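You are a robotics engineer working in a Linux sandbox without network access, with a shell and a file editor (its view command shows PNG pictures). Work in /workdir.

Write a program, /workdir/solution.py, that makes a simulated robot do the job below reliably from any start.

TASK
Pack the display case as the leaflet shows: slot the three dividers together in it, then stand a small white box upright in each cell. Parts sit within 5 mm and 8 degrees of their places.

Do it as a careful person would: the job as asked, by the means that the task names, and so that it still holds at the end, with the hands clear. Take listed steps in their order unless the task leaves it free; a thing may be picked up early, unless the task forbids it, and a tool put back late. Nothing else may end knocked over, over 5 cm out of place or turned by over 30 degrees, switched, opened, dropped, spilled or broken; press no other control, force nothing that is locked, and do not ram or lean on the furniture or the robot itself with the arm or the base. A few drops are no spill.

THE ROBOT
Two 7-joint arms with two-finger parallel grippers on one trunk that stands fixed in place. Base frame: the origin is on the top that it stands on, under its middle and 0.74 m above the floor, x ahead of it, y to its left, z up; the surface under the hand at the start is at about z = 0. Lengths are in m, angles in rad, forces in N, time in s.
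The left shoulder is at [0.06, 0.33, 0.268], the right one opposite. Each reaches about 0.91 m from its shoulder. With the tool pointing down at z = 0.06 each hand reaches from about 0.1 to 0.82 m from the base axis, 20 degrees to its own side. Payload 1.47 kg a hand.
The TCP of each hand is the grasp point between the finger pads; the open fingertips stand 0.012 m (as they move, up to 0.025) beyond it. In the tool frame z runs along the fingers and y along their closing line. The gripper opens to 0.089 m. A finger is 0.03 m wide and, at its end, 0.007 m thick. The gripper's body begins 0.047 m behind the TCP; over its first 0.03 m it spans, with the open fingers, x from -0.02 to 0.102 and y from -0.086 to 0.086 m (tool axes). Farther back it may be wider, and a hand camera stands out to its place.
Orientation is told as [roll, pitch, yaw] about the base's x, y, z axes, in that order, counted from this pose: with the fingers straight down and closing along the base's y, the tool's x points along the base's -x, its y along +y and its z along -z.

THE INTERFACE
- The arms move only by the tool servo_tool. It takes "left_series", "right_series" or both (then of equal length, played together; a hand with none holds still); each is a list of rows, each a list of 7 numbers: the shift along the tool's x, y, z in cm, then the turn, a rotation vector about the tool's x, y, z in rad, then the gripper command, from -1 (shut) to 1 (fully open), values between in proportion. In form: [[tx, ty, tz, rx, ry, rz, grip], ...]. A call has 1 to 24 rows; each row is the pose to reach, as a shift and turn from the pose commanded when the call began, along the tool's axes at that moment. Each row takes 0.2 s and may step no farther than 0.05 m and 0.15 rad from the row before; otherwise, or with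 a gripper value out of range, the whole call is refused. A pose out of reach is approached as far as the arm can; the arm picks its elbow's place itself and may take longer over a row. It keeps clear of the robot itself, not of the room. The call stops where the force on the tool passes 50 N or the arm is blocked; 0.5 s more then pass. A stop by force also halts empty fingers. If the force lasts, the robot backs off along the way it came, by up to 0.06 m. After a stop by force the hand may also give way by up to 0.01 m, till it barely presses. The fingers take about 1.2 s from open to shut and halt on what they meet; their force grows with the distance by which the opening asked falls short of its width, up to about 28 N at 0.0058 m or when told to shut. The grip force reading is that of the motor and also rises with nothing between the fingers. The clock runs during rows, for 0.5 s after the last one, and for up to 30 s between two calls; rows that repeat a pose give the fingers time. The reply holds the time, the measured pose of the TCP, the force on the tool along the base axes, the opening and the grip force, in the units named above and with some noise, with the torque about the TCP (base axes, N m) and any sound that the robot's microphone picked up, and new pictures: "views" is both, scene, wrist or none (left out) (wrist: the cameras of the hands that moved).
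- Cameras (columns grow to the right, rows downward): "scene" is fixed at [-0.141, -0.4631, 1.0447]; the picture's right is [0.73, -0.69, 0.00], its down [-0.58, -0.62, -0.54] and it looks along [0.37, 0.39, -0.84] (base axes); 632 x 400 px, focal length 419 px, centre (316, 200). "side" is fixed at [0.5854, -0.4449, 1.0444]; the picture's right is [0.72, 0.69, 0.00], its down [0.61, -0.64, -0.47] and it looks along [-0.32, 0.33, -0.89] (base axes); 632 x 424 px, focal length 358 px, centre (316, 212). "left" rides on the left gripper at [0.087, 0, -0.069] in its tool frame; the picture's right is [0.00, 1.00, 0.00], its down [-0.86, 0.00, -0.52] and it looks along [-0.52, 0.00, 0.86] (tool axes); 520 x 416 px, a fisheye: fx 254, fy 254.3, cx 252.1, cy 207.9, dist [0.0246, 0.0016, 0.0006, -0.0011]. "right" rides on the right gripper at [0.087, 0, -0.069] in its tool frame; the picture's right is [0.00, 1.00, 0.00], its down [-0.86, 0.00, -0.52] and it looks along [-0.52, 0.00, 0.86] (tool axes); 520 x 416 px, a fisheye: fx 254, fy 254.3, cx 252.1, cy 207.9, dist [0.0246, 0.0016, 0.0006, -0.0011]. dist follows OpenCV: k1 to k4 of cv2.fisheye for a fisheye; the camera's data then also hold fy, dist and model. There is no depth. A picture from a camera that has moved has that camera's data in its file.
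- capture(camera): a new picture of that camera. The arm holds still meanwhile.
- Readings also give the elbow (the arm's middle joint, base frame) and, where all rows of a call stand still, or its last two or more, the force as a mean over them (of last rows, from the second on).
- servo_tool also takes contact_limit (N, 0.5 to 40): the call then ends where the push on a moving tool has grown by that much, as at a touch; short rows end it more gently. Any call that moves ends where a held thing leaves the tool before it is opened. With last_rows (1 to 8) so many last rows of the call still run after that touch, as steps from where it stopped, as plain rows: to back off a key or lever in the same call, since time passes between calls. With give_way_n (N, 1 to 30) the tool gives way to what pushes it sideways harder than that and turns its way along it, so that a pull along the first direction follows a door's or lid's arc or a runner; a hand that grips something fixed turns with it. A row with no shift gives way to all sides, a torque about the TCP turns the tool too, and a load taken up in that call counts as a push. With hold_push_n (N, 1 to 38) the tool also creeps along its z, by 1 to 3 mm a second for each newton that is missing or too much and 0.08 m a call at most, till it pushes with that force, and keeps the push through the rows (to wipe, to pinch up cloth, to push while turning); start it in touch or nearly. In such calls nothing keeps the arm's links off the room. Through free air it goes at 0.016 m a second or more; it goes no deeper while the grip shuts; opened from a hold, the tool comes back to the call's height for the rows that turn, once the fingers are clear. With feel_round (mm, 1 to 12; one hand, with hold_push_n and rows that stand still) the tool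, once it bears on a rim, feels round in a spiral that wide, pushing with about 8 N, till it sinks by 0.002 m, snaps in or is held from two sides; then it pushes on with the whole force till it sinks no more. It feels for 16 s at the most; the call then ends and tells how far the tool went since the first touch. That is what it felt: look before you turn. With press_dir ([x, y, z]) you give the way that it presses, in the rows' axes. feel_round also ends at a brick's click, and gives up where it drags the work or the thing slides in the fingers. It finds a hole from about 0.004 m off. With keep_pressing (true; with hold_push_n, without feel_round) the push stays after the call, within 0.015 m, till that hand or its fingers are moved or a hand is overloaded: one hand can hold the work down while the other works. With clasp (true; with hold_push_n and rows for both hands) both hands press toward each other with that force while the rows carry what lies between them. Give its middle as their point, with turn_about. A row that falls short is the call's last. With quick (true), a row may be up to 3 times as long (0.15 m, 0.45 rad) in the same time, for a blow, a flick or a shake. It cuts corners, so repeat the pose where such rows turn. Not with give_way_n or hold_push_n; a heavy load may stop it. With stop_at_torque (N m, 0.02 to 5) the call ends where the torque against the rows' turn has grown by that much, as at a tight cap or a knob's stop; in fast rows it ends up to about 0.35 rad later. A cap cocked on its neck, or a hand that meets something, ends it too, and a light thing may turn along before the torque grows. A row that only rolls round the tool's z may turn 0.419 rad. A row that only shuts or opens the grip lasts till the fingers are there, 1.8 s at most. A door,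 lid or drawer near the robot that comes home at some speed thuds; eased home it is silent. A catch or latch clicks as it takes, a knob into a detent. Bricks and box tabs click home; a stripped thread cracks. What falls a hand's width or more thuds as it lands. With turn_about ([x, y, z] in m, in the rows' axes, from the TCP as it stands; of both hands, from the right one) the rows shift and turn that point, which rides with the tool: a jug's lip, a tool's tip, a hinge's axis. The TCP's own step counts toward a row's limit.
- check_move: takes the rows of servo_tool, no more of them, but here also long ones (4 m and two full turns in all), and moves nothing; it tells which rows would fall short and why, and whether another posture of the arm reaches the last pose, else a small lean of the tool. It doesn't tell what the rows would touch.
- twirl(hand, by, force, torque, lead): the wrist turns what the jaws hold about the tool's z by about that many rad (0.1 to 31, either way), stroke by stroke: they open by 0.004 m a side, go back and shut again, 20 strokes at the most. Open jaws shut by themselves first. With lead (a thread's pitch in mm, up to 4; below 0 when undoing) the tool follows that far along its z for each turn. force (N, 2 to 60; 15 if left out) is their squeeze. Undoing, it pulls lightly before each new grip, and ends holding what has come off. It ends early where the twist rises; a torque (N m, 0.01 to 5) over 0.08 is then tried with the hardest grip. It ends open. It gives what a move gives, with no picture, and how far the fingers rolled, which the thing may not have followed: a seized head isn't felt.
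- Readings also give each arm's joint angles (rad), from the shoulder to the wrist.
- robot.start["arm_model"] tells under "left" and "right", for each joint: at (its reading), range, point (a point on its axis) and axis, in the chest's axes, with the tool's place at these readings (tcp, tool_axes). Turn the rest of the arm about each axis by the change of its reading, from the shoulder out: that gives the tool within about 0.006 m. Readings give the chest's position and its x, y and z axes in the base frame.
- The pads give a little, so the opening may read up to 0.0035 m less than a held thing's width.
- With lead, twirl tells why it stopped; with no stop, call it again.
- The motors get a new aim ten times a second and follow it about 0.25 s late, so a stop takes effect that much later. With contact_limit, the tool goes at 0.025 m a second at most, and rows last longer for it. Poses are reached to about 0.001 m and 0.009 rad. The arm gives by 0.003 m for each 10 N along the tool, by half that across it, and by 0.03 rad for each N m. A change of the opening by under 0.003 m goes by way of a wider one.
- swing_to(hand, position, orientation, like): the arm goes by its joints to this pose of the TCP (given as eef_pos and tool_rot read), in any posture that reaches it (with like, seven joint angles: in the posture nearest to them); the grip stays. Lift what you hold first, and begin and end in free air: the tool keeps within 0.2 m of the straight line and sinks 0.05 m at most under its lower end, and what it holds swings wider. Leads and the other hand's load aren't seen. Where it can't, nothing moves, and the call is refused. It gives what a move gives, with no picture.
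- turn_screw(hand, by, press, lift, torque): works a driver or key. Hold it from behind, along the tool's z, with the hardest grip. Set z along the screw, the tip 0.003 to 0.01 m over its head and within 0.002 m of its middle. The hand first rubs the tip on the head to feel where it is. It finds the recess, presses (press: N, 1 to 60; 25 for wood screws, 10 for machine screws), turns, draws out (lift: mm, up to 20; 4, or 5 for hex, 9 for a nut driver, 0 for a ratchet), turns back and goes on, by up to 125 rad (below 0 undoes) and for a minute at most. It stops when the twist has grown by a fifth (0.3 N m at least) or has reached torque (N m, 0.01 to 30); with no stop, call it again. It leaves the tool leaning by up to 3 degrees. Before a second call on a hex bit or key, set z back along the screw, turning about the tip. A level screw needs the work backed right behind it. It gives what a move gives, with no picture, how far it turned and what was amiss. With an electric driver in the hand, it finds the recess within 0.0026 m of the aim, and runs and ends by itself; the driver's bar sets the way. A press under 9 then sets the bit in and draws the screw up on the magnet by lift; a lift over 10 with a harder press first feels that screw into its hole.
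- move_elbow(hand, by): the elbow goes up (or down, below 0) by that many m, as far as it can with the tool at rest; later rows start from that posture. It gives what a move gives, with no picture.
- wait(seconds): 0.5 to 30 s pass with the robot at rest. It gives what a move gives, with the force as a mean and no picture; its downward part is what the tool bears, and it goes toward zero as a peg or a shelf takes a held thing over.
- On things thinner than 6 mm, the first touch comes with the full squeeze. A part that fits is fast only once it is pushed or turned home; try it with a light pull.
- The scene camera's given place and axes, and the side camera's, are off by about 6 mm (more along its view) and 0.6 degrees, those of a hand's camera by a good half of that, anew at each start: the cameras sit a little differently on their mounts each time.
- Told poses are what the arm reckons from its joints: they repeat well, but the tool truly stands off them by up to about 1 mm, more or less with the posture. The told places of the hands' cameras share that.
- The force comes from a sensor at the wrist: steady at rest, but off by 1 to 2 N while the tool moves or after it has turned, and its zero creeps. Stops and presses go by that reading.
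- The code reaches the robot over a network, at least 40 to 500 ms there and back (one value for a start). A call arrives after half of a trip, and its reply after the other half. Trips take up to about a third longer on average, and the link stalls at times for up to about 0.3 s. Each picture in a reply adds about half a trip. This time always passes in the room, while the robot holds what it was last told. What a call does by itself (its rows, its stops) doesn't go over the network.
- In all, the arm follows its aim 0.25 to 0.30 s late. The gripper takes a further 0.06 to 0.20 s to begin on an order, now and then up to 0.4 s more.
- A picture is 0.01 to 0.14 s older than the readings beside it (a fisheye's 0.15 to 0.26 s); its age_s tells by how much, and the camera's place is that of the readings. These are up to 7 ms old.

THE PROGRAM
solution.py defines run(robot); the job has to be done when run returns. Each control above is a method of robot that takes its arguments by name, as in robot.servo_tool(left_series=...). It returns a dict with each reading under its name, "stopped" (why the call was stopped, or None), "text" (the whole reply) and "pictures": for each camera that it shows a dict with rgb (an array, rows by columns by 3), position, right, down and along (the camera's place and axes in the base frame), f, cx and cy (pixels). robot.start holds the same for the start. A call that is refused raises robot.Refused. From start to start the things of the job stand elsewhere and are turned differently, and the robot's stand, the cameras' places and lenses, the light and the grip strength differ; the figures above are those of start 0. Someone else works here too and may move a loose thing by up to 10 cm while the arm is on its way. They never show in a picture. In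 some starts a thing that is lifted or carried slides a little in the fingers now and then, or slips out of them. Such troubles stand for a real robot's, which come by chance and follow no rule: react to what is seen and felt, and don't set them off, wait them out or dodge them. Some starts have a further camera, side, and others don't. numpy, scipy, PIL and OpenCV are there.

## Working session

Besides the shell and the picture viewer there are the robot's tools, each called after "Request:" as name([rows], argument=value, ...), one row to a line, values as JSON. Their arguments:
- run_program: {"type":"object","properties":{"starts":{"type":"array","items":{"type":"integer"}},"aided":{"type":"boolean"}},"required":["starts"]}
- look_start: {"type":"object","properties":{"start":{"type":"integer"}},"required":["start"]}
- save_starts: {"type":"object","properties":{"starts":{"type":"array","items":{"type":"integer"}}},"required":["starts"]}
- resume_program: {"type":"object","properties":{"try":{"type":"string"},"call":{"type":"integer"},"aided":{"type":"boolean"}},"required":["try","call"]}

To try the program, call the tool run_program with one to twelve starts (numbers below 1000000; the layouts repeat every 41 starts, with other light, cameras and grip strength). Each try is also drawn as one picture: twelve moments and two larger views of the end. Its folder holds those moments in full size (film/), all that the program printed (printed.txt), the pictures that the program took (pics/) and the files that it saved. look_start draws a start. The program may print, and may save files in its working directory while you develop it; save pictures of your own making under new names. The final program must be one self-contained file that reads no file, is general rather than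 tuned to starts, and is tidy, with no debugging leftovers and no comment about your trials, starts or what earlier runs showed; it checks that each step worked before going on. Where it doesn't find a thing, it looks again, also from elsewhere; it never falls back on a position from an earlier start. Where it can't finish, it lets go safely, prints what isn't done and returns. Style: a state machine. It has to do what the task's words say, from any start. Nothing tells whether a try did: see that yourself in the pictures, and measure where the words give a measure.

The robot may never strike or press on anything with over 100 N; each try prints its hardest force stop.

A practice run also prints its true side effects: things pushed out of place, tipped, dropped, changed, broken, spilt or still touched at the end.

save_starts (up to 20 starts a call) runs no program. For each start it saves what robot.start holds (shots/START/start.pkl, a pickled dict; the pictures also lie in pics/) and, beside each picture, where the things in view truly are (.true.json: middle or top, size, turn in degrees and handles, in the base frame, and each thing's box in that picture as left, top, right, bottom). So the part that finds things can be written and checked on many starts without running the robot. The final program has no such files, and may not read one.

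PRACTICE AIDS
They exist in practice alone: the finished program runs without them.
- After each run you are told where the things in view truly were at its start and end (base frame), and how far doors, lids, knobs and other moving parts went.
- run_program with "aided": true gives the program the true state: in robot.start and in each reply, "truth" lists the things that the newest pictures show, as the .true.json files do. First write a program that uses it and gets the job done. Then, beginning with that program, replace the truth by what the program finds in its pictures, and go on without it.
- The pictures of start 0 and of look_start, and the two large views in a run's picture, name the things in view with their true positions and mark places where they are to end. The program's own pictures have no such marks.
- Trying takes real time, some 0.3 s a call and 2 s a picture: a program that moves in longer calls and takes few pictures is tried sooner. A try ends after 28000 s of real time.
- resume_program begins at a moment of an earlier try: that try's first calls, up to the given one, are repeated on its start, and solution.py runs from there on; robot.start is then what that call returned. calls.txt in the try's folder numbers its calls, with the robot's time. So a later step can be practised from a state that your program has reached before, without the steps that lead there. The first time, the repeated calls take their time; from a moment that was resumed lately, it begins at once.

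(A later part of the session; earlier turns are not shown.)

```bash
cd /workdir/dev; ls; wc -l p*.py spy.py; cat p1_geometry.py p2_arm.py
```

```text
aided.py
base0.py
base1.py
build.sh
cam.py
exp1.py
kin0.py
layouts.py
logs.py
meas.py
mont.py
p1_geometry.py
p2_arm.py
p3_plan.py
p4_vision.py
p5_job.py
probe.py
spy.py
t2.py
t_cal.py
t_find.py
t_meas.py
t_plan.py
t_probe.py
truth.py
vt.py
  150 p1_geometry.py
  222 p2_arm.py
  179 p3_plan.py
  488 p4_vision.py
  444 p5_job.py
   18 probe.py
   63 spy.py
 1564 total
"""Packs the display case: short divider, two long dividers, then six boxes, far row first.

Poses are 4 x 4 matrices in the base frame. A part's own frame lies at its middle, with x along
its length, y across its thickness and z up.
"""
import copy
import itertools
from dataclasses import dataclass, replace

import cv2
import numpy as np
from scipy import ndimage
from scipy.optimize import least_squares, linear_sum_assignment
from scipy.spatial.transform import Rotation

# ------------------------------------------------------------------------------ sizes (m)

CARD = 0.003
SIZES = {
    "case": (0.247, 0.174, 0.080),
    "short divider": (0.179, CARD, 0.088),
    "long divider": (0.239, CARD, 0.088),
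    "stand": (0.239, 0.127, 0.088),     # the three dividers as they wait side by side
    "box": (0.115, 0.050, 0.115),
    "leaflet": (0.420, 0.004, 0.297),
}
PARTS = ("long divider", "short divider", "box")
ROW_PITCH = 0.057           # from one row of cells to the next
COLUMN_PITCH = 0.122
STAND_SLOTS = (("short divider", -0.062), ("long divider", 0.0), ("long divider", 0.062))
STAND_FLOOR = 0.008
LEAFLET_LEAN = 0.49         # rad from upright
BOARD_BEHIND_CASE = 0.455   # from the middle of the case to the bench's back board

FULL_OPENING = 0.089
FINGER_WIDTH = 0.030
WRIST_LENGTH = 0.247        # from the TCP back to the level of the wrist's pitch joint
WRIST_OFFSET = 0.076        # from the tool's axis to that joint
CAMERA_PLACE = np.array([0.087, 0.0, -0.069])

# ------------------------------------------------------------------------------ geometry

UP = np.array([0.0, 0.0, 1.0])
FINGERS_DOWN = np.diag([1.0, -1.0, -1.0, 1.0])


def wrap(angle, period=2 * np.pi):
    return (angle + period / 2) % period - period / 2


def unit(vector):
    return vector / np.maximum(np.linalg.norm(vector, axis=-1, keepdims=True), 1e-12)


def frame(position=(0, 0, 0), rotvec=(0, 0, 0)):
    pose = np.eye(4)
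    pose[:3, :3] = cv2.Rodrigues(np.asarray(rotvec, float))[0]
    pose[:3, 3] = position
    return pose


def upright(position, yaw):
    return frame(position, (0, 0, yaw))


def inverse(pose):
    result = np.eye(4)
    result[:3, :3] = pose[:3, :3].T
    result[:3, 3] = -pose[:3, :3].T @ pose[:3, 3]
    return result


def carry(pose, points):
    """Points given in the frame `pose`, told in that frame's parent."""
    return np.asarray(points, float) @ pose[:3, :3].T + pose[:3, 3]


def shifted(pose, shift):
    return frame(shift) @ pose


def at_height(pose, z):
    return shifted(pose, UP * (z - pose[2, 3]))


def yaw_of(pose):
    return np.arctan2(pose[1, 0], pose[0, 0])


def tilt_of(pose):
    return np.arccos(np.clip(pose[2, 2], -1, 1))


def rotvec_of(pose):
    return Rotation.from_matrix(pose[:3, :3]).as_rotvec()


def apart(a, b):
    """Distance and angle between two poses."""
    step = inverse(a) @ b
    return np.linalg.norm(step[:3, 3]), np.linalg.norm(rotvec_of(step))


def between(a, b, share):
    step = inverse(a) @ b
    return a @ frame(step[:3, 3] * share, rotvec_of(step) * share)


def tool_pose(position, heading, lean=0.0):
    """Fingers down, the camera's side toward `heading`; a positive lean raises the camera."""
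    return upright(position, heading) @ frame(rotvec=(0, -lean, 0)) @ FINGERS_DOWN


def camera_pose(picture):
    return np.r_[np.transpose([picture[key] for key in ("right", "down", "along", "position")]), [(0, 0, 0, 1)]]


HALF_TURN = upright((0, 0, 0), np.pi)


@dataclass(eq=False)
class Thing:
    kind: str
    pose: np.ndarray
    packed: bool = False

    @property
    def half(self):
        return np.array(SIZES[self.kind]) / 2

    @property
    def middle(self):
        return self.pose[:3, 3]

    def distance(self, points):
        outside = np.abs(carry(inverse(self.pose), points)) - self.half
        return np.linalg.norm(np.maximum(outside, 0), axis=-1) + np.minimum(outside.max(axis=-1), 0)

    def hides(self, points, eye):
        """Whether the thing stands between `eye` and each of the points."""
        start = carry(inverse(self.pose), eye)
        rays = carry(inverse(self.pose), points) - start + 1e-9
        crossings = np.array([(side * (self.half + 0.0005) - start) / rays for side in (-1, 1)])
        enters, leaves = crossings.min(axis=0).max(axis=-1), crossings.max(axis=0).min(axis=-1)
        return (enters < leaves) & (enters < 0.98) & (leaves > 0)

    def skin(self):
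        """Points spread over the thing, in its own frame."""
        return np.array(list(itertools.product(np.linspace(-1, 1, 7), (-1, 1), (-1, 0, 1)))) * self.half


# ------------------------------------------------------------------------------ the arms

SWING_HEIGHT = 0.37


class Setback(Exception):
    """A step did not turn out as planned."""


def fingertip(opening):
    """How far the fingertips stand beyond the TCP; they swing on links 55 mm long."""
    return np.sqrt(0.055 ** 2 - (opening / 2 - 0.009) ** 2) - 0.030


def hand_balls(opening):
    """Balls (x, y, z, radius) in the tool frame that enclose the gripper, its camera and the wrist."""
    tip = fingertip(opening)
    balls = [(0.087, 0, -0.069, 0.022), (0.055, 0, -0.105, 0.02), (-0.05, 0, -0.11, 0.03),
             (0, 0, -0.09, 0.045), (0, 0, -0.135, 0.05), (0, 0, -0.19, 0.048), (0, 0, -0.25, 0.055)]
    for side in (-1, 1):
        pad = opening / 2 + 0.004
        balls += [(x, side * pad, tip - z, 0.004) for x in (-0.011, 0, 0.011) for z in (0.004, 0.018, 0.032)]
        balls += [(0, side * (pad + 0.011), tip - 0.052, 0.015), (0, side * (pad + 0.018), tip - 0.072, 0.02)]
    return np.array(balls)


def placed_balls(pose, balls):
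    return np.c_[carry(pose, balls[:, :3]), balls[:, 3]]


class Arm:
    """One arm: its readings, its kinematics and its moves in base-frame poses."""

    def __init__(self, robot, name, readings):
        self.robot, self.name, self.readings = robot, name, readings
        model = robot.start["arm_model"][name]
        chest = np.array(robot.start["chest position"])
        self.rest = np.array(model["at"])
        self.limits = np.array(model["range"])
        self.points = np.array(model["point"]) + chest
        self.axes = unit(np.array(model["axis"]))
        self.rest_tool = frame(model["tcp"] + chest)
        self.rest_tool[:3, :3] = np.transpose(model["tool_axes"])
        self.shoulder = self.points[0]
        self.side = np.sign(self.shoulder[1])
        self.aim = self.pose
        self.asked_opening = FULL_OPENING
        self.camera_mount = inverse(self.pose) @ camera_pose(robot.start["pictures"][name])
        self.camera_error = np.zeros(7)     # shift, turn and relative error of the focal length
        self.parking = self.outward(2.15, 0.45, 0.42)
        self.parked_balls = self.link_balls(self.elbow_up(self.parking))

    def reading(self, what):
        return np.array(self.readings[f"{self.name}_{what}"])

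    @property
    def pose(self):
        turn = Rotation.from_euler("xyz", self.reading("tool_rot")).as_rotvec()
        return frame(self.reading("eef_pos"), turn) @ HALF_TURN @ FINGERS_DOWN

    @property
    def joints(self):
        return self.reading("joint angles")

    @property
    def opening(self):
        return float(self.reading("width"))

    def grips(self, part):
        thickness = 2 * part.half[1]
        return max(0.001, thickness - 0.0045) < self.opening < thickness + 0.002

    # kinematics

    def links(self, joints):
        """How each link is displaced from its place in the arm model."""
        pose, result = np.eye(4), []
        for point, axis, angle in zip(self.points, self.axes, joints - self.rest):
            turn = frame(rotvec=axis * angle)
            turn[:3, 3] = point - turn[:3, :3] @ point
            pose = pose @ turn
            result.append(pose)
        return np.array(result)

    def skeleton(self, joints):
        """The joints' points and axes, and the tool's pose."""
        links = self.links(joints)
        points = np.einsum("nij,nj->ni", links[:, :3, :3], self.points) + links[:, :3, 3]
        axes = np.einsum("nij,nj->ni", links[:, :3, :3], self.axes)
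        return points, axes, links[-1] @ self.rest_tool

    def solve(self, pose, joints):
        """Joint angles near `joints` that put the tool at `pose`, or None."""
        for _ in range(60):
            points, axes, tool = self.skeleton(joints)
            error = np.r_[pose[:3, 3] - tool[:3, 3], 0.3 * rotvec_of(pose @ inverse(tool))]
            if np.linalg.norm(error) < 1e-3:
                return joints
            jacobian = np.r_[np.cross(axes, tool[:3, 3] - points).T, 0.3 * axes.T]
            for _ in range(2):
                step = jacobian.T @ np.linalg.solve(jacobian @ jacobian.T + 1e-4 * np.eye(6), error)
                at_limit = np.where(step > 0, joints >= self.limits[:, 1], joints <= self.limits[:, 0])
                jacobian = jacobian * ~at_limit
            joints = np.clip(joints + step / max(1.0, np.abs(step).max() / 0.25), *self.limits.T)
        return None

    def azimuth(self, position):
        return np.arctan2(position[1] - self.shoulder[1], position[0] - self.shoulder[0])

    def outward(self, angle, radius, z, lean=0.0):
        """The pose at `radius` from the arm's column, by `angle` to its own side, with the camera outside."""
        heading = self.side * angle
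        return tool_pose((*(self.shoulder[:2] + radius * np.array([np.cos(heading), np.sin(heading)])), z), heading, lean)

    def span_and_roll(self, pose):
        """With the elbow up: the distance from shoulder to wrist, and the camera's turn from outward."""
        reach = pose[:3, 3] - WRIST_LENGTH * pose[:3, 2] - self.shoulder
        x, y, z = reach @ pose[:3, :3]
        return np.hypot(np.hypot(x, y) - WRIST_OFFSET, z), np.arctan2(y, x)

    def strain(self, pose):
        """0 for an easy pose, growing toward the limits of the arm, infinite beyond them."""
        span, roll = self.span_and_roll(pose)
        shares = np.array([(span - 0.57) / 0.068, (0.19 - span) / 0.062, (abs(roll) - 2.0) / 0.8])
        return np.inf if shares.max() > 1 else np.sum(np.maximum(shares, 0) ** 2)

    def elbow_up(self, pose):
        """The joint angles for `pose` with the elbow high."""
        _, roll = self.span_and_roll(pose)
        azimuth = self.azimuth(pose[:3, 3] - WRIST_LENGTH * pose[:3, 2])
        return self.solve(pose, np.array([-self.side * azimuth, -0.2, 0, 2.1, 0, 1.24, self.side * roll]))

    def link_balls(self, joints):
        """Balls that enclose the column, the upper arm and the forearm; the first three never move."""
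        points, axes, _ = self.skeleton(joints)
        axes = -self.side * axes
        shoulder, upper, elbow, wrist = points[1], points[2], points[3], points[5]
        along = unit(upper - shoulder)
        back = axes[4] * np.sign(axes[4] @ (elbow - wrist))
        balls = [(*shoulder[:2], z, 0.05) for z in (0.05, 0.11, 0.17)]
        balls += [(*(shoulder + along * s), 0.055) for s in (0, 0.13, 0.2)]
        balls += [(*(shoulder + along * s + axes[1] * 0.075), 0.055) for s in (0, 0.06, 0.12)]
        balls += [(*elbow, 0.06), (*(elbow - axes[3] * 0.07), 0.055)]
        balls += [(*(wrist + back * 0.27 - axes[3] * 0.04), 0.055)]
        balls += [(*(wrist + back * s), 0.05) for s in (0, 0.13, 0.2)]
        balls += [(*(wrist + back * s - axes[5] * 0.05), 0.045) for s in (0, 0.07)]
        return np.array(balls)

    def balls(self):
        return np.r_[self.link_balls(self.joints), placed_balls(self.pose, hand_balls(self.opening))]

    # moves

    def rows(self, poses):
        grip = 2 * self.asked_opening / FULL_OPENING - 1
        steps = [inverse(self.aim) @ pose for pose in poses]
        return {f"{self.name}_series": [np.r_[100 * s[:3, 3], rotvec_of(s), grip].tolist() for s in steps]}

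    def note(self, reply, aim):
        """Takes in a reply; tells whether the tool got to `aim`."""
        self.readings.update(reply)
        distance, angle = apart(aim, self.pose)
        arrived = not reply["stopped"] and distance < 0.005 and angle < 0.04
        self.aim = between(self.pose, aim, 0.7) if arrived else self.pose
        return arrived

    def move(self, *poses, step=0.04, rest=0, **options):
        """Goes through `poses` in straight lines; tells whether the tool got to the last one."""
        path, previous = [], self.aim
        for pose in poses:
            distance, angle = apart(previous, pose)
            count = max(1, int(np.ceil(max(distance / step, angle / min(0.13, 5 * step)))))
            path += [between(previous, pose, (k + 1) / count) for k in range(count)]
            previous = pose
        path += [previous] * rest
        for first in range(0, len(path), 24):
            part = path[first:first + 24]
            if not self.note(self.robot.servo_tool(**self.rows(part), **options), part[-1]):
                return False
        return True

    def settle(self, pose):
        """Trims away what the tool still lacks of `pose`."""
        for _ in range(3):
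            distance, angle = apart(self.pose, pose)
            if distance < 0.0005 and angle < 0.004:
                return
            self.aim = self.pose
            self.move(pose, step=0.01, rest=1)

    def can_follow(self, poses):
        if len(poses) > 24:
            poses = poses[:2] + [poses[round(k)] for k in np.linspace(2, len(poses) - 2, 21)] + poses[-1:]
        return "fall short" not in self.robot.check_move(**self.rows(poses))["text"]

    def may_swing(self, pose):
        """Whether the pose is high and near enough for a swing, whose way is not known exactly."""
        return pose[2, 3] > SWING_HEIGHT and np.linalg.norm(pose[:2, 3] - self.shoulder[:2]) < 0.46

    def swing(self, pose):
        """Goes to `pose` by the joints, ending with the elbow up."""
        angles = Rotation.from_matrix((pose @ FINGERS_DOWN @ HALF_TURN)[:3, :3]).as_euler("xyz")
        joints = self.elbow_up(pose)
        if joints is None:
            return False
        try:
            reply = self.robot.swing_to(hand=self.name, position=pose[:3, 3].tolist(),
                                        orientation=angles.tolist(), like=joints.tolist())
        except self.robot.Refused:
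            return False
        return self.note(reply, pose)

    def set_opening(self, opening):
        self.asked_opening = float(np.clip(opening, 0, FULL_OPENING))
        self.move(self.aim)


    def look(self):
        """A picture from the hand's camera, once the arm has come to rest."""
        self.readings.update(self.robot.wait(seconds=0.8))
        return View(self.robot.capture(camera=self.name)["pictures"][self.name], self)
```

```bash
cd /workdir/dev; cat p3_plan.py
```

```text
# ------------------------------------------------------------------------------ planning

MAST = np.array([(0.03, 0, 0.085, 0.04), (0, 0, 0.03, 0.045), (-0.07, 0, 0.085, 0.04)]
                + [(*point, 0.024) for point in np.linspace((0, 0, 0.1), (-0.19, 0, 0.75), 20)])
CARRY_FLOOR = 0.145     # the lowest that a load's underside travels
TRAVEL_HEIGHT = 0.19    # the lowest that an empty hand travels


@dataclass
class Transfer:
    """One way to take a part and put it somewhere."""
    arm: Arm
    part: Thing
    grasp: np.ndarray   # the tool's pose in the part's frame
    goal: np.ndarray    # the part's pose when put down
    cost: float
    packs: bool = True  # False if the part is only stood elsewhere

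    @property
    def key(self):
        return self.arm, self.part, *self.grasp.round(3).flat, *self.goal[:2, 0].round()


class Bench:
    """What is known to stand on the bench, and the ways round it."""

    def __init__(self, arms):
        self.arms = arms
        self.things = []

    def all(self, kind, packed=None):
        return [t for t in self.things if kind in t.kind and packed in (None, t.packed)]

    @property
    def case(self):
        return next(iter(self.all("case")), None)

    @property
    def packing(self):
        """The case and what is in it."""
        return [thing for thing in self.things if thing.packed or thing is self.case]

    def other(self, arm):
        return next(a for a in self.arms if a is not arm)

    def room(self, balls, skip=()):
        """The least gap between the balls and the things, the mast and the back board."""
        points, radii = balls[:, :3], balls[:, 3]
        gaps = [thing.distance(points) for thing in self.things if thing not in skip]
        if self.case:
            gaps.append(self.case.middle[0] + BOARD_BEHIND_CASE - points[:, 0])
        return min([ball_gap(balls, MAST)] + [(gap - radii).min() for gap in gaps])

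    def leeway(self, arm, pose, joints, opening, load=None, skip=()):
        """The least gap round the arm, its hand and its load (balls in the tool frame)."""
        links = arm.link_balls(joints)
        hand = placed_balls(pose, hand_balls(opening))
        moving = np.r_[links[3:], hand]
        other = self.other(arm).parked_balls
        gap = min(self.room(moving, skip), ball_gap(moving, other) - 0.018, ball_gap(hand, links[:6]) - 0.014)
        if load is not None:
            load = placed_balls(pose, load)
            gap = min(gap, self.room(load, skip), ball_gap(load, np.r_[links, other]))
        return gap

    def ways(self, arm, start, end):
        """Paths from `start` to `end`, shortest first; each turns the hand the way its wrist allows."""
        a, b = start[:3, 3], end[:3, 3]
        headings = []
        for pose in (start, end):
            nominal = arm.azimuth(pose[:3, 3]) + arm.span_and_roll(pose)[1]
            headings.append(nominal + wrap(yaw_of(pose) - nominal))
        tilts = [inverse(upright(pose[:3, 3], yaw_of(pose))) @ pose for pose in (start, end)]
        z = (a[2] + b[2]) / 2
        vias = [[]] + [[(x, (a[1] + b[1]) / 2, z)] for x in (0.2, 0.27, 0.34, 0.41)]
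        vias += [[(x, a[1], a[2]), (x, b[1], b[2])] for x in (0.27, 0.34, 0.41)]
        vias += [[(b[0], a[1], z)], [(a[0], b[1], z)]]
        for radius in (0.27, 0.34, 0.44):
            angles = np.linspace(arm.azimuth(a), arm.azimuth(b), 4)
            vias.append([(*(arm.shoulder[:2] + radius * np.array([np.cos(t), np.sin(t)])), z) for t in angles])
        lines = [np.array([a, *via, b]) for via in vias]
        lengths = [np.r_[0, np.cumsum(np.linalg.norm(np.diff(line, axis=0), axis=1) + 1e-6)] for line in lines]
        for line, length in sorted(zip(lines, lengths), key=lambda pair: pair[1][-1]):
            for window in ((0, 1), (0.3, 0.7), (0.5, 1), (0, 0.5)):
                turning = abs(headings[1] - headings[0]) / (window[1] - window[0])
                path = []
                for share in np.linspace(0, 1, 2 + int(max(length[-1] / 0.04, turning / 0.13)))[1:]:
                    position = [np.interp(share * length[-1], length, axis) for axis in line.T]
                    turned = np.interp(share, window, (0, 1))
                    path.append(upright(position, np.interp(turned, (0, 1), headings)) @ between(*tilts, turned))
                yield path

    def routes(self, arm, start, joints, end, opening, load=None, skip=()):
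        """The clear paths from `start` to `end`."""
        last = arm.elbow_up(end)
        if last is None:
            return
        at_start, at_end = (self.leeway(arm, pose, q, opening, load, skip) for pose, q in ((start, joints), (end, last)))
        needed = min(0.015, at_start - 0.003, at_end - 0.003)
        for path in self.ways(arm, start, end) if at_end > 0 else ():
            q = joints
            for pose in path:
                q = arm.solve(pose, q)
                if q is None or abs(q[6]) > 3.0 or self.leeway(arm, pose, q, opening, load, skip) < needed:
                    break
            else:
                yield path

    def column_cost(self, arm, part, grasp, pose, opening, skip):
        """What it costs to hold `part` at `pose` and straight above it, up to carrying height."""
        low = pose @ grasp
        high = lifted(part, pose) @ grasp
        cost = arm.strain(low) + arm.strain(high)
        if not np.isfinite(cost):
            return np.inf
        gap = np.inf
        for share in (0, 0.5, 1):
            tool = between(low, high, share)
            joints = arm.elbow_up(tool)
            if joints is None:
                return np.inf
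            gap = min(gap, self.leeway(arm, tool, joints, opening, skip=skip))
        return cost + 3 * max(0, 1 - gap / 0.015) ** 2 if gap > 0 else np.inf

    def pickups(self, part):
        """The (arm, grasp, cost) by which `part` can be lifted from where it stands, cheapest first."""
        options = [(arm, grasp, cost + self.column_cost(arm, part, grasp, part.pose, approach_opening(part), [part]))
                   for arm in self.arms for grasp, cost in grasps(part)]
        return sorted((option for option in options if np.isfinite(option[2])), key=lambda option: option[2])

    def cheapest_transfer(self, part, goal, pickups, barred):
        """The cheapest way to bring `part` to `goal`, either end first, or None."""
        best, least = None, np.inf
        for (arm, grasp, cost), pose in itertools.product(pickups, (goal, goal @ HALF_TURN)):
            option = Transfer(arm, part, grasp, pose, cost)
            if cost < least and option.key not in barred:
                option.cost += self.column_cost(arm, part, grasp, pose, 2 * part.half[1], [part, *self.packing])
                if option.cost < least:
                    best, least = option, option.cost
        return best


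def ball_gap(first, second):
    distances = np.linalg.norm(first[:, None, :3] - second[None, :, :3], axis=2)
    return (distances - first[:, None, 3] - second[None, :, 3]).min()


def lifted(part, pose):
    return at_height(pose, CARRY_FLOOR + part.half[2])


def load_balls(part, grasp):
    points = carry(inverse(grasp), part.skin())
    return np.c_[points, np.zeros(len(points))]


def approach_opening(part):
    return 2 * part.half[1] + 0.020


def grasps(part):
    """Tool poses that pinch the top of `part`, with their costs.

    A long divider is taken off its middle, where the fingers would land on the short one.
    """
    depth = 0.022 if part.kind == "box" else 0.030
    offsets = {"box": (0, -0.02, 0.02), "short divider": (0, 0.052), "long divider": (0.03, 0.05)}
    for end, offset, lean in itertools.product((0, np.pi), offsets[part.kind], (0, 0.2, -0.2, 0.4)):
        z = part.half[2] - depth + fingertip(2 * part.half[1]) * np.cos(lean) + FINGER_WIDTH / 2 * abs(np.sin(lean))
        grasp = upright((0, 0, 0), end) @ tool_pose((offset - 0.012 * np.sin(lean), 0, z), 0, lean)
        yield grasp, 2.5 * abs(lean) + 2 * abs(offset) / part.half[0]


def view_pose(target, heading, lean, distance):
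    """The tool pose from which the hand's camera sees `target` clear of the fingers."""
    pose = tool_pose(target, heading, lean)
    return pose @ frame(-CAMERA_PLACE - distance * np.array([-np.sin(0.28), 0, np.cos(0.28)]))
```

```bash
cd /workdir/dev; cat p4_vision.py
```

```text
# ------------------------------------------------------------------------------ pictures

FLUTE_PITCH = 0.0076    # of the wavy layer that shows in the card's cut edges
STRIPE_END = 0.0535     # the two pink stripes on a box's top, from its middle
STRIPE_SIDE = 0.0167
BOX_ROUNDING = 0.004
CARDS = ("short divider", "long divider", "stand")


class View:
    """A picture from a hand's camera, with the place that it was taken from."""

    def __init__(self, picture, arm):
        self.rgb = picture["rgb"].astype(np.float32) + 4
        self.usual_red = np.median(self.rgb[..., 0])
        self.arm, self.told = arm, camera_pose(picture)
        self.tool = self.told @ inverse(arm.camera_mount)
        self.focus = np.array([picture["f"], picture["fy"]])
        self.centre = np.array([picture["cx"], picture["cy"]])
        self.distortion = np.r_[picture["dist"][::-1], 1]
        self.clear = self.clear_of_hand(arm.opening)

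    @property
    def pose(self):
        return self.told @ frame(self.arm.camera_error[:3], self.arm.camera_error[3:6])

    @property
    def eye(self):
        return self.pose[:3, 3]

    def pixels(self, points):
        local = carry(inverse(self.pose), points)
        radius = np.maximum(np.hypot(local[..., 0], local[..., 1]), 1e-9)
        angle = np.minimum(np.arctan2(radius, local[..., 2]), 1.5)
        scale = angle * np.polyval(self.distortion, angle ** 2) / radius
        return self.centre + self.focus * (1 + self.arm.camera_error[6]) * local[..., :2] * scale[..., None]

    def clear_of_hand(self, opening):
        """1 where the picture shows the room, 0 on the gripper and outside the lens's circle."""
        mask = np.zeros(self.rgb.shape[:2], np.uint8)
        cv2.circle(mask, self.centre.astype(int).tolist(), int(1.06 * self.focus[0]), 1, -1)
        tip, pad = fingertip(opening), opening / 2
        solids = [[(x, y, z) for x in (-0.02, 0.03) for y in (-0.05, 0, 0.05) for z in (-0.058, -0.07)]]
        finger = ((-0.001, -0.002), (0.009, -0.002), (-0.001, 0.06), (0.016, 0.04))
        links = ((0, 0.04), (0.028, 0.042), (0.05, 0.09), (-0.01, 0.09))
        for side, outline in itertools.product((-1, 1), (finger, links)):
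            solids.append([(x, side * (pad + y), tip - z) for x in (-0.017, 0.017) for y, z in outline])
        for solid in solids:
            cv2.fillConvexPoly(mask, cv2.convexHull(self.pixels(carry(self.tool, solid)).astype(np.int32)), 0)
        return mask.astype(np.float32)

    def blurred(self, width):
        view = copy.copy(self)
        view.rgb = cv2.GaussianBlur(self.rgb, (0, 0), width)
        return view

    def sample(self, points, hiders=()):
        """The colours at a table of points, and whether each point is in sight."""
        pixels = self.pixels(points).astype(np.float32)
        seen = cv2.remap(self.clear, pixels, None, cv2.INTER_LINEAR) > 0.99
        for thing in hiders:
            seen &= ~thing.hides(points, self.eye)
        return np.maximum(cv2.remap(self.rgb, pixels, None, cv2.INTER_LINEAR), 4), seen


def ramp(values, low, high):
    return np.clip((values - low) / (high - low), 0, 1)


def brownness(colours):
    red, green, blue = np.moveaxis(colours, -1, 0)
    return ramp(blue / red, 0.82, 0.7) * ramp(blue / green, 0.93, 0.86) * ramp(green / red, 1.02, 0.95)


def pinkness(colours):
    return np.log(colours[..., 0] / colours[..., 1])


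def lattice(*axes):
    return np.array(list(itertools.product(*axes)), float)


# ------------------------------------------------------------------------------ finding things
# A likeness tells, for each of many upright poses, how much (0 to 1) a view looks as if the
# thing stood there. `look(probes)` gives the colours at points of the thing's own frame.


def outline_probes(half_length, half_width, margin):
    """Three points by each side of a rectangle, `margin` outside it."""
    shares = np.array([-0.65, 0, 0.65])
    return np.r_[lattice((-half_length - margin, half_length + margin), shares * half_width, [0]),
                 lattice((-half_width - margin, half_width + margin), shares * half_length, [0])[:, (1, 0, 2)]]


def lighter_inside(inside, outside):
    sides = ramp(inside[..., 0] / outside[..., 0], 1.04, 1.3).reshape(-1, 4, 3).mean(axis=2)
    return 0.75 * sides.mean(axis=1) + 0.25 * sides.min(axis=1)


def case_likeness(look, half):
    inside, outside = (brownness(look(outline_probes(*half[:2], margin) + UP * half[2])) for margin in (-0.007, 0.005))
    return (inside * (1 - outside)).mean(axis=1) * brownness(look(outline_probes(*half[:2] / 2, 0) + UP * half[2])).mean(axis=1)


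def leaflet_likeness(look, half):
    """Judged by its lower half, since its top is mostly out of the picture."""
    def border(margin):
        return look(np.r_[lattice((-half[0] - margin, half[0] + margin), [0], half[2] * np.array([-0.85, -0.5, -0.15])),
                          lattice(np.linspace(-0.9, 0.9, 6) * half[0], [0], [-half[2] - margin])])

    outside = border(0.012)
    sheet = look(lattice(np.linspace(-0.9, 0.9, 6) * half[0], [0], half[2] * np.array([-0.9, -0.5, -0.1])))
    light = ramp(sheet[..., 0] / np.median(outside[..., 0], axis=1, keepdims=True), 1.1, 1.4).mean(axis=1)
    return lighter_inside(border(-0.012), outside) * ramp(light, 0.2, 0.75)


def box_likeness(look, half):
    inside, outside = (look(outline_probes(*half[:2], margin) + UP * half[2]) for margin in (-0.005, 0.004))
    lengthwise = np.linspace(-0.045, 0.045, 4)
    stripes, plain = (look(lattice(lengthwise, (-y, y), half[2:])) for y in (STRIPE_SIDE, 0.006))
    glare = ramp(plain[..., 1], 250, 257)
    striped = np.maximum(ramp(pinkness(stripes) - pinkness(plain), 0.005, 0.04), 0.6 * glare).mean(axis=1)
    white = ramp(np.ptp(np.log(plain[..., 0] / plain[..., 2]), axis=1), 0.35, 0.2) * (1 - brownness(plain).mean(axis=1))
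    return white * np.sqrt(lighter_inside(inside, outside) * striped)


def divider_likeness(look, half):
    lengthwise = np.linspace(-1, 1, 8) * (half[0] - 0.005)

    def brown(xs, y, heights):
        return [brownness(look(lattice(xs, [side * y], heights))) for side in (-1, 1)]

    face = np.maximum(*brown(lengthwise, 0.001, (0, half[2] - 0.004))).mean(axis=1)
    beside = np.minimum(*brown(lengthwise, 0.006, half[2:])).mean(axis=1)
    beyond = np.maximum(*brown((-half[0] - 0.007, half[0] + 0.007), 0.001, [half[2] - 0.004])).mean(axis=1)
    return face ** 2 * (1 - 0.7 * beside) * (1 - 0.5 * beyond)


def stand_likeness(look, _half):
    return np.mean([divider_likeness(lambda probes, y=y: look(probes + (0, y, 0)), np.array(SIZES[kind]) / 2)
                    for kind, y in STAND_SLOTS], axis=0)


LIKENESSES = {"case": case_likeness, "leaflet": leaflet_likeness, "box": box_likeness, "stand": stand_likeness,
              "short divider": divider_likeness, "long divider": divider_likeness}


def standing(kind, place):
    """The thing as it stands on the bench or in its stand at (x, y, yaw)."""
    lean = LEAFLET_LEAN if kind == "leaflet" else 0
    z = SIZES[kind][2] / 2 * np.cos(lean) + (STAND_FLOOR if kind in CARDS else 0)
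    return Thing(kind, upright((*place[:2], z), place[2]) @ frame(rotvec=(-lean, 0, 0)))


def likeness(kind, places, views, hiders):
    """The likeness over all views for each place (x, y, yaw); near, steep and whole views count most."""
    model = standing(kind, (0, 0, 0))
    total, weights = np.zeros(len(places)), np.full(len(places), 0.1)
    middles = np.c_[places[:, :2], np.full(len(places), model.middle[2] + model.half[2] * (kind != "leaflet"))]
    for view in views:
        way = view.eye - middles
        shown = np.flatnonzero(unit(way) @ view.pose[:3, 2] < -0.5)
        sights = []

        def look(probes):
            x, y, z = carry(model.pose, probes).T
            spots = places[shown, :1] + 1j * places[shown, 1:2] + np.exp(1j * places[shown, 2:]) * (x + 1j * y)
            colours, seen = view.sample(np.dstack(np.broadcast_arrays(spots.real, spots.imag, z)))
            sights.append(seen)
            return colours

        if len(shown):
            score = LIKENESSES[kind](look, model.half)
            weight = ramp(np.hstack(sights).mean(axis=1), 0.6, 1) ** 3
            weight *= unit(way[shown])[:, 2] ** 2 / np.linalg.norm(way[shown], axis=1)
            for thing in hiders:
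                weight *= ~thing.hides(middles[shown], view.eye)
            total[shown] += weight * score
            weights[shown] += weight
    return total / weights


def likely_spots(kind, spots, views, hiders):
    """The spots (x, y) where the views best agree on the colour of the thing's middle."""
    model = standing(kind, (0, 0, 0))
    if kind in CARDS:
        probes = lattice([0], [0], (0, 0.02, 0.04))
    else:
        probes = lattice((-0.012, 0.012), (-0.012, 0.012), [model.half[2] * (kind != "leaflet")])
    points = np.c_[spots, np.full(len(spots), model.middle[2])][:, None] + probes
    total, count = np.zeros(len(spots)), np.ones(len(spots))
    for view, chunk in itertools.product(views, np.array_split(np.arange(len(spots)), 1 + len(spots) // 30000)):
        colours, seen = view.sample(points[chunk], hiders)
        brown = brownness(colours)
        fits = brown if kind not in ("box", "leaflet") else ramp(colours[..., 0] / view.usual_red, 0.9, 2) * (1 - brown)
        total[chunk] += (fits * seen).sum(axis=1)
        count[chunk] += seen.sum(axis=1)
    return spots[np.argsort(-total / count)[:700 if kind in CARDS else 1500]]


def find(kind, views, known, most, least=0.5):
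    """Up to `most` things of a kind that stand clear of the known ones: [(likeness, thing)], best first."""
    pitch = 0.01 if kind in ("case", "leaflet") else 0.005
    hiders = [thing for thing in known if thing.kind == "leaflet"]
    spots = lattice(np.arange(-0.1, 0.85, pitch), np.arange(-0.95, 0.95, pitch))
    for thing in known:
        spots = spots[thing.distance(np.c_[spots, np.full(len(spots), 0.07)]) > 0.015]
    spots = likely_spots(kind, spots, views, hiders)
    yaws = np.linspace(-np.pi, 0, 36, endpoint=False)
    scores = np.array([likeness(kind, np.c_[spots, np.full(len(spots), yaw)], views, hiders) for yaw in yaws])
    places, scores = np.c_[spots, yaws[scores.argmax(axis=0)]], scores.max(axis=0)
    found = []
    for _ in range(most + 6):
        if scores.max() < least / 2:
            break
        place = places[scores.argmax()]
        scores[np.linalg.norm(spots - place[:2], axis=1) < 0.025] = 0
        for step in (0.6 * pitch, 0.4 * pitch, 0.2 * pitch):
            trials = place + lattice(*[range(-2, 3)] * 3) * step * (1, 1, 2 / SIZES[kind][0])
            results = likeness(kind, trials, views, hiders)
            place = trials[results >= 0.97 * results.max()].mean(axis=0)
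        found.append((results.max(), standing(kind, place)))
    return without_overlaps([pair for pair in found if pair[0] >= least], known)[:most]


def without_overlaps(found, known):
    kept = []
    for score, thing in sorted(found, key=lambda pair: -pair[0]):
        spine = carry(thing.pose, lattice(np.linspace(-0.6, 0.6, 9) * thing.half[0], [0], [0]))
        if all(other.distance(spine).min() > 0.012 for other in known + [t for _, t in kept]):
            kept.append((score, thing))
    return kept


# ------------------------------------------------------------------------------ measuring
# A mark is a short straight piece of a thing's outline or pattern. Its response rates each
# place across it, from right to left; above 1 means that the mark shows there.


def steps(profile, spacing, blur=0.0007):
    """The height of the step at each place of a profile."""
    return ndimage.gaussian_filter1d(profile, blur / spacing, axis=0, order=1, mode="nearest") * 2.5 * blur / spacing


def card_edge(colours, _along, spacing):
    """Card, whether light or dark, gives way to something that isn't brown."""
    profile = colours.mean(axis=0)
    strangeness = profile @ (-0.5, 0, 1)
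    inside = np.roll(strangeness / profile.mean(axis=1), round(0.002 / spacing))
    return steps(strangeness, spacing) * ramp(inside, 0.4, 0.3) / 6


def card_end(colours, _along, spacing):
    """A card seen edge on ends: the colour along its line becomes that of its surroundings."""
    strangeness = ndimage.gaussian_filter1d(colours @ (-0.5, 0, 1), 1, axis=0)
    beside = np.maximum(strangeness[0], strangeness[-1])
    return steps(np.clip(strangeness.min(axis=0) / np.maximum(beside, 10), 0, 1), spacing) / 0.25


def flutes(colours, along, spacing):
    """A cut edge of the card is light and dark by turns."""
    shade = colours.sum(axis=-1)
    window = np.hanning(len(along) + 2)[1:-1]
    shade = shade - np.average(shade, axis=0, weights=window)
    wave = (window * np.exp(2j * np.pi * along / FLUTE_PITCH)) @ shade / window.sum()
    return ndimage.gaussian_filter1d(np.abs(wave), 0.0012 / spacing, mode="nearest") / 3


def box_edge(colours, _along, spacing):
    return -steps(colours[..., 0].mean(axis=0), spacing) / 12


def stripe(colours, _along, spacing):
    rise, half_width = steps(pinkness(colours.mean(axis=0)), spacing), round(0.0035 / spacing)
    return (np.roll(rise, half_width) - np.roll(rise, -half_width)) / 0.03


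def stripe_end(colours, _along, spacing):
    return -steps(pinkness(colours.mean(axis=0)), spacing) / 0.025


@dataclass
class Mark:
    response: object
    middle: np.ndarray
    along: np.ndarray
    length: float

    @property
    def left(self):
        return np.cross(UP, self.along)


def marks_along(response, start, end, length):
    start, end = np.array(start, float), np.array(end, float)
    whole = np.linalg.norm(end - start)
    count = max(1, round(whole / length))
    return [Mark(response, start + (end - start) * (k + 0.5) / count, unit(end - start), whole / count)
            for k in range(count)]


def marks_of(thing, eye):
    """The marks, in the thing's frame, that show from `eye`; the thing lies to their right."""
    x, y, z = thing.half
    eye = carry(inverse(thing.pose), eye)
    marks = []
    for s in (-1, 1):
        if thing.kind == "case":
            marks += marks_along(card_edge, (s * 0.008, s * y, z), (s * (x - 0.004), s * y, z), 0.02)
            marks += marks_along(card_edge, (-s * (x - 0.004), s * y, z), (-s * 0.008, s * y, z), 0.02)
            marks += marks_along(card_edge, (s * x, s * (y - 0.004), z), (s * x, -s * (y - 0.004), z), 0.02)
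        elif thing.kind == "box":
            marks += marks_along(stripe, (-0.05, s * STRIPE_SIDE, z), (0.05, s * STRIPE_SIDE, z), 0.02)
            side, end = rounded_edge(y, z, s * eye[1], eye[2]), rounded_edge(x, z, s * eye[0], eye[2])
            marks += marks_along(box_edge, (-s * 0.05, s * side[0], side[1]), (s * 0.05, s * side[0], side[1]), 0.033)
            marks += marks_along(box_edge, (s * end[0], s * 0.012, end[1]), (s * end[0], -s * 0.012, end[1]), 0.012)
            if s * eye[0] > 0:
                marks += [Mark(stripe_end, np.array([s * STRIPE_END, middle, z]), np.array([0, -s, 0]), 0.0025)
                          for middle in np.add.outer((-STRIPE_SIDE, STRIPE_SIDE), (-0.0013, 0.0013)).flat]
        elif thing.packed:
            marks += marks_along(flutes, (s * 0.003, 0, z), (s * (x - 0.004), 0, z), 0.027)
        else:
            if s * eye[1] < y:
                marks += marks_along(card_edge, (-s * (x - 0.004), s * y, z), (s * (x - 0.004), s * y, z), 0.016)
            lower_corner = -z + 0.005 if thing.kind == "long divider" else 0.005
            corner = (s * x, 0, z if s * eye[0] < x else lower_corner)
            marks.append(Mark(card_end, np.array(corner), np.array([0, -s, 0]), 0.010))
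    return marks


def rounded_edge(half, top, eye_out, eye_up):
    """Where on a box's rounded top edge the light top seems to end: (outward, upward)."""
    angle = np.clip(np.arctan2(eye_up - top, half - eye_out), 0, np.pi / 2 if eye_out < half else 1.1)
    return half - BOX_ROUNDING * (1 - np.sin(angle)), top - BOX_ROUNDING * (1 - np.cos(angle))


def sight(view, thing, reach, hiders):
    """Seeks the thing's marks, all together, within `reach` of where they should be: [(mark, pixel)]."""
    spacing = 0.00025
    across = np.arange(-reach - 0.006, reach + 0.006, spacing)
    hiders = [other for other in hiders if other is not thing and other.distance(thing.middle) < 0.3]
    marks = marks_of(thing, view.eye)
    shifts = np.linspace(-reach, reach, 1 + 2 * round(reach / 0.001))
    changes = lattice(shifts, shifts, shifts / thing.half[0])
    responses, offsets, votes = [], [], -20 * np.linalg.norm(changes[:, :2], axis=1)
    for mark in marks:
        along = np.linspace(-0.5, 0.5, 2 + int(mark.length / 0.0007)) * mark.length
        points = carry(thing.pose, mark.middle + across[:, None] * mark.left + along[:, None, None] * mark.along)
        colours, seen = view.sample(points)
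        seen = seen.all(axis=0) & view.sample(points[[0, -1]], hiders)[1].all(axis=0)
        responses.append(np.maximum(mark.response(colours, along, spacing), 0) * ndimage.binary_erosion(seen, iterations=6))
        offsets.append(changes @ (*mark.left[:2], mark.middle @ mark.along))
        votes = votes + np.interp(offsets[-1], across, np.log1p(responses[-1] ** 2))
    found = []
    for mark, response, offset in zip(marks, responses, offsets):
        k = np.clip(np.argmax(response * (np.abs(across - offset[votes.argmax()]) < 0.0015 + reach / 8)), 1, len(across) - 2)
        before, peak, after = response[k - 1:k + 2]
        if peak > max(1, before, after) and min(before, after) > 0:
            place = across[k] + spacing * (after - before) / (4 * peak - 2 * before - 2 * after)
            found.append((mark, view.pixels(carry(thing.pose, mark.middle + place * mark.left))))
    return found


def misses(view, pose, sightings):
    """By how many pixels the marks of a thing at `pose` miss their sightings."""
    if not sightings:
        return np.zeros(0)
    middles, alongs, pixels = map(np.array, zip(*[(mark.middle, mark.along, pixel) for mark, pixel in sightings]))
    expected = view.pixels(carry(pose, middles))
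    way = unit(view.pixels(carry(pose, middles + 0.001 * alongs)) - expected)
    return way[:, 0] * (pixels - expected)[:, 1] - way[:, 1] * (pixels - expected)[:, 0]


def best_fit(residuals, spreads):
    """The changes, each expected within its spread, that best do away with the residuals (pixels)."""
    spreads = np.array(spreads)

    def without_strays(scaled):
        errors = residuals(scaled * spreads)
        return np.r_[2 * np.sign(errors) * np.sqrt(np.log1p((errors / 0.7) ** 2)), scaled]

    rough = least_squares(lambda scaled: np.r_[residuals(scaled * spreads), 0.3 * scaled], 0 * spreads, loss="soft_l1")
    return least_squares(without_strays, rough.x).x * spreads


def nudged(pose, change):
    return pose @ upright((change[0], change[1], 0), change[2])


def measure(thing, view, reach, hiders, spreads=(0.005, 0.005, 0.05)):
    """Moves an upright thing to where the view shows it; gives the marks that agree with that."""
    expected = thing.pose
    for within in (reach, 0.6 * reach, 0.002):
        sightings = sight(view, thing, within, hiders)
        thing.pose = nudged(expected, best_fit(lambda change: misses(view, nudged(expected, change), sightings), spreads))
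    return [mark for (mark, _), miss in zip(sightings, misses(view, thing.pose, sightings)) if abs(miss) < 2]


def calibrate(views, case, hiders):
    """Finds, from several views of the case, its pose and how their camera sits on its mount.

    Gives the number of marks that agree with the result.
    """
    arm = views[0].arm
    for reach in (0.014, 0.003):
        sightings = [sight(view, case, reach, hiders) for view in views]

        def residuals(change):
            arm.camera_error = change[3:]
            return np.concatenate([misses(v, nudged(case.pose, change), s) for v, s in zip(views, sightings)])

        change = best_fit(residuals, [0.01, 0.01, 0.1, 0.003, 0.003, 0.005, 0.007, 0.007, 0.007, 0.003])
        errors = residuals(change)
        case.pose = nudged(case.pose, change)
    return np.sum(np.abs(errors) < 1)


# ------------------------------------------------------------------------------ the part in the hand

SLIDE_LIMITS = (-0.012, -0.0015, -0.024, -0.3, -0.02), (0.012, 0.0015, 0.012, 0.3, 0.02)


class Hold:
    """A part in the fingers, watched for sliding by comparing its pattern with the picture of the grip."""

    def __init__(self, part, view):
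        self.part = part
        self.grasp = self.first_grasp = inverse(part.pose) @ view.tool
        x, _, z = part.half
        near = np.sign(self.grasp[0, 0])
        pinch = near * self.grasp[0, 3]
        if part.kind == "box":
            top = np.arange(pinch - 0.03, x - BOX_ROUNDING / 2, 0.001)
            path = np.r_[lattice(top, [z]), lattice([x], np.arange(z - 0.01, -z + 0.015, -0.003))]
            across, self.stride, self.blur = np.linspace(-0.0215, 0.0215, 24), 0.003, 1.8
        else:
            path = lattice(np.arange(max(-x, pinch - 0.07), x + 0.009, 0.001), [z])
            across, self.stride, self.blur = (-0.001, 0, 0.001), 0.0015, 0.8
        self.points = np.array([[(near * along, side, height) for side in across] for along, height in path])
        self.shown = ((np.abs(path[:, 0] - pinch + 0.003) > 0.022) | (part.kind == "box"))[:, None, None]
        self.pattern = self.patterns(view.blurred(self.blur), np.zeros((1, 5)))[0]

    def slid(self, slide):
        """The part's pose in the tool frame after a shift (x, y, z) and a turn (y, z) round the pinch."""
        pinch = frame(self.first_grasp[:3, 3])
        return inverse(self.first_grasp) @ pinch @ frame(slide[:3], (0, *slide[3:])) @ inverse(pinch)

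    def patterns(self, view, slides):
        """For each slide the fine detail, free of shadows, that the view shows where the part would be."""
        points = np.array([carry(view.tool @ self.slid(slide), self.points.reshape(-1, 3)) for slide in slides])
        colours = view.sample(points)[0].reshape(-1, *self.points.shape) + 8
        detail = np.log(colours.sum(axis=-1, keepdims=True))
        detail -= ndimage.gaussian_filter1d(detail, 3, axis=1)
        if self.part.kind == "box":
            detail = np.concatenate([detail, 2 * pinkness(colours)[..., None]], axis=-1)
            detail -= detail.mean(axis=2, keepdims=True)
            detail -= 0.7 * ndimage.gaussian_filter1d(detail, 5, axis=1)
        return unit((np.tanh(detail / 0.3) * self.shown).reshape(len(slides), -1))

    def polish(self, view, slide, scale):
        """Gauss-Newton steps from `slide`; gives the agreement and the slide that they end with."""
        for share in (0.5, 0.5, 0.3, 0.3, 0.2, 0.2, 0.1, 0.1, 0.1, 0.1):
            probes = np.diag(scale * share)
            slopes = (self.patterns(view, slide + probes) - self.patterns(view, slide - probes)).T / 2
            step = np.linalg.lstsq(slopes, self.pattern - self.patterns(view, [slide])[0], rcond=None)[0] @ probes
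            trials = np.clip(slide + np.outer((0, 0.5, 1, 2, 4), step), *SLIDE_LIMITS)
            agreements = self.patterns(view, trials) @ self.pattern
            slide = trials[agreements.argmax()]
        return agreements.max(), slide

    def update(self, view):
        """Finds how the part now sits in the fingers; gives how well its pattern agrees with that (up to 1)."""
        view = view.blurred(self.blur)
        scale = self.stride * np.array([1, 0.6, 1, 20, 15])
        slides = lattice(*[np.arange(np.ceil(low / s), high // s + 1) * s for low, high, s in zip(*SLIDE_LIMITS, scale)])
        scores = np.concatenate([self.patterns(view, chunk) @ self.pattern
                                 for chunk in np.array_split(slides, 1 + len(slides) // 200)])
        results = [self.polish(view, np.zeros(5), scale)]
        for _ in range(6):
            slide = slides[scores.argmax()]
            scores[np.all(np.abs(slides - slide) < 2.5 * scale, axis=1)] = -1
            results.append(self.polish(view, slide, scale))
        agreement, self.slide = max(results, key=lambda result: result[0] - 3 * abs(result[1][0]))
        self.results = results
        self.grasp = inverse(self.slid(self.slide))
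        return agreement
```

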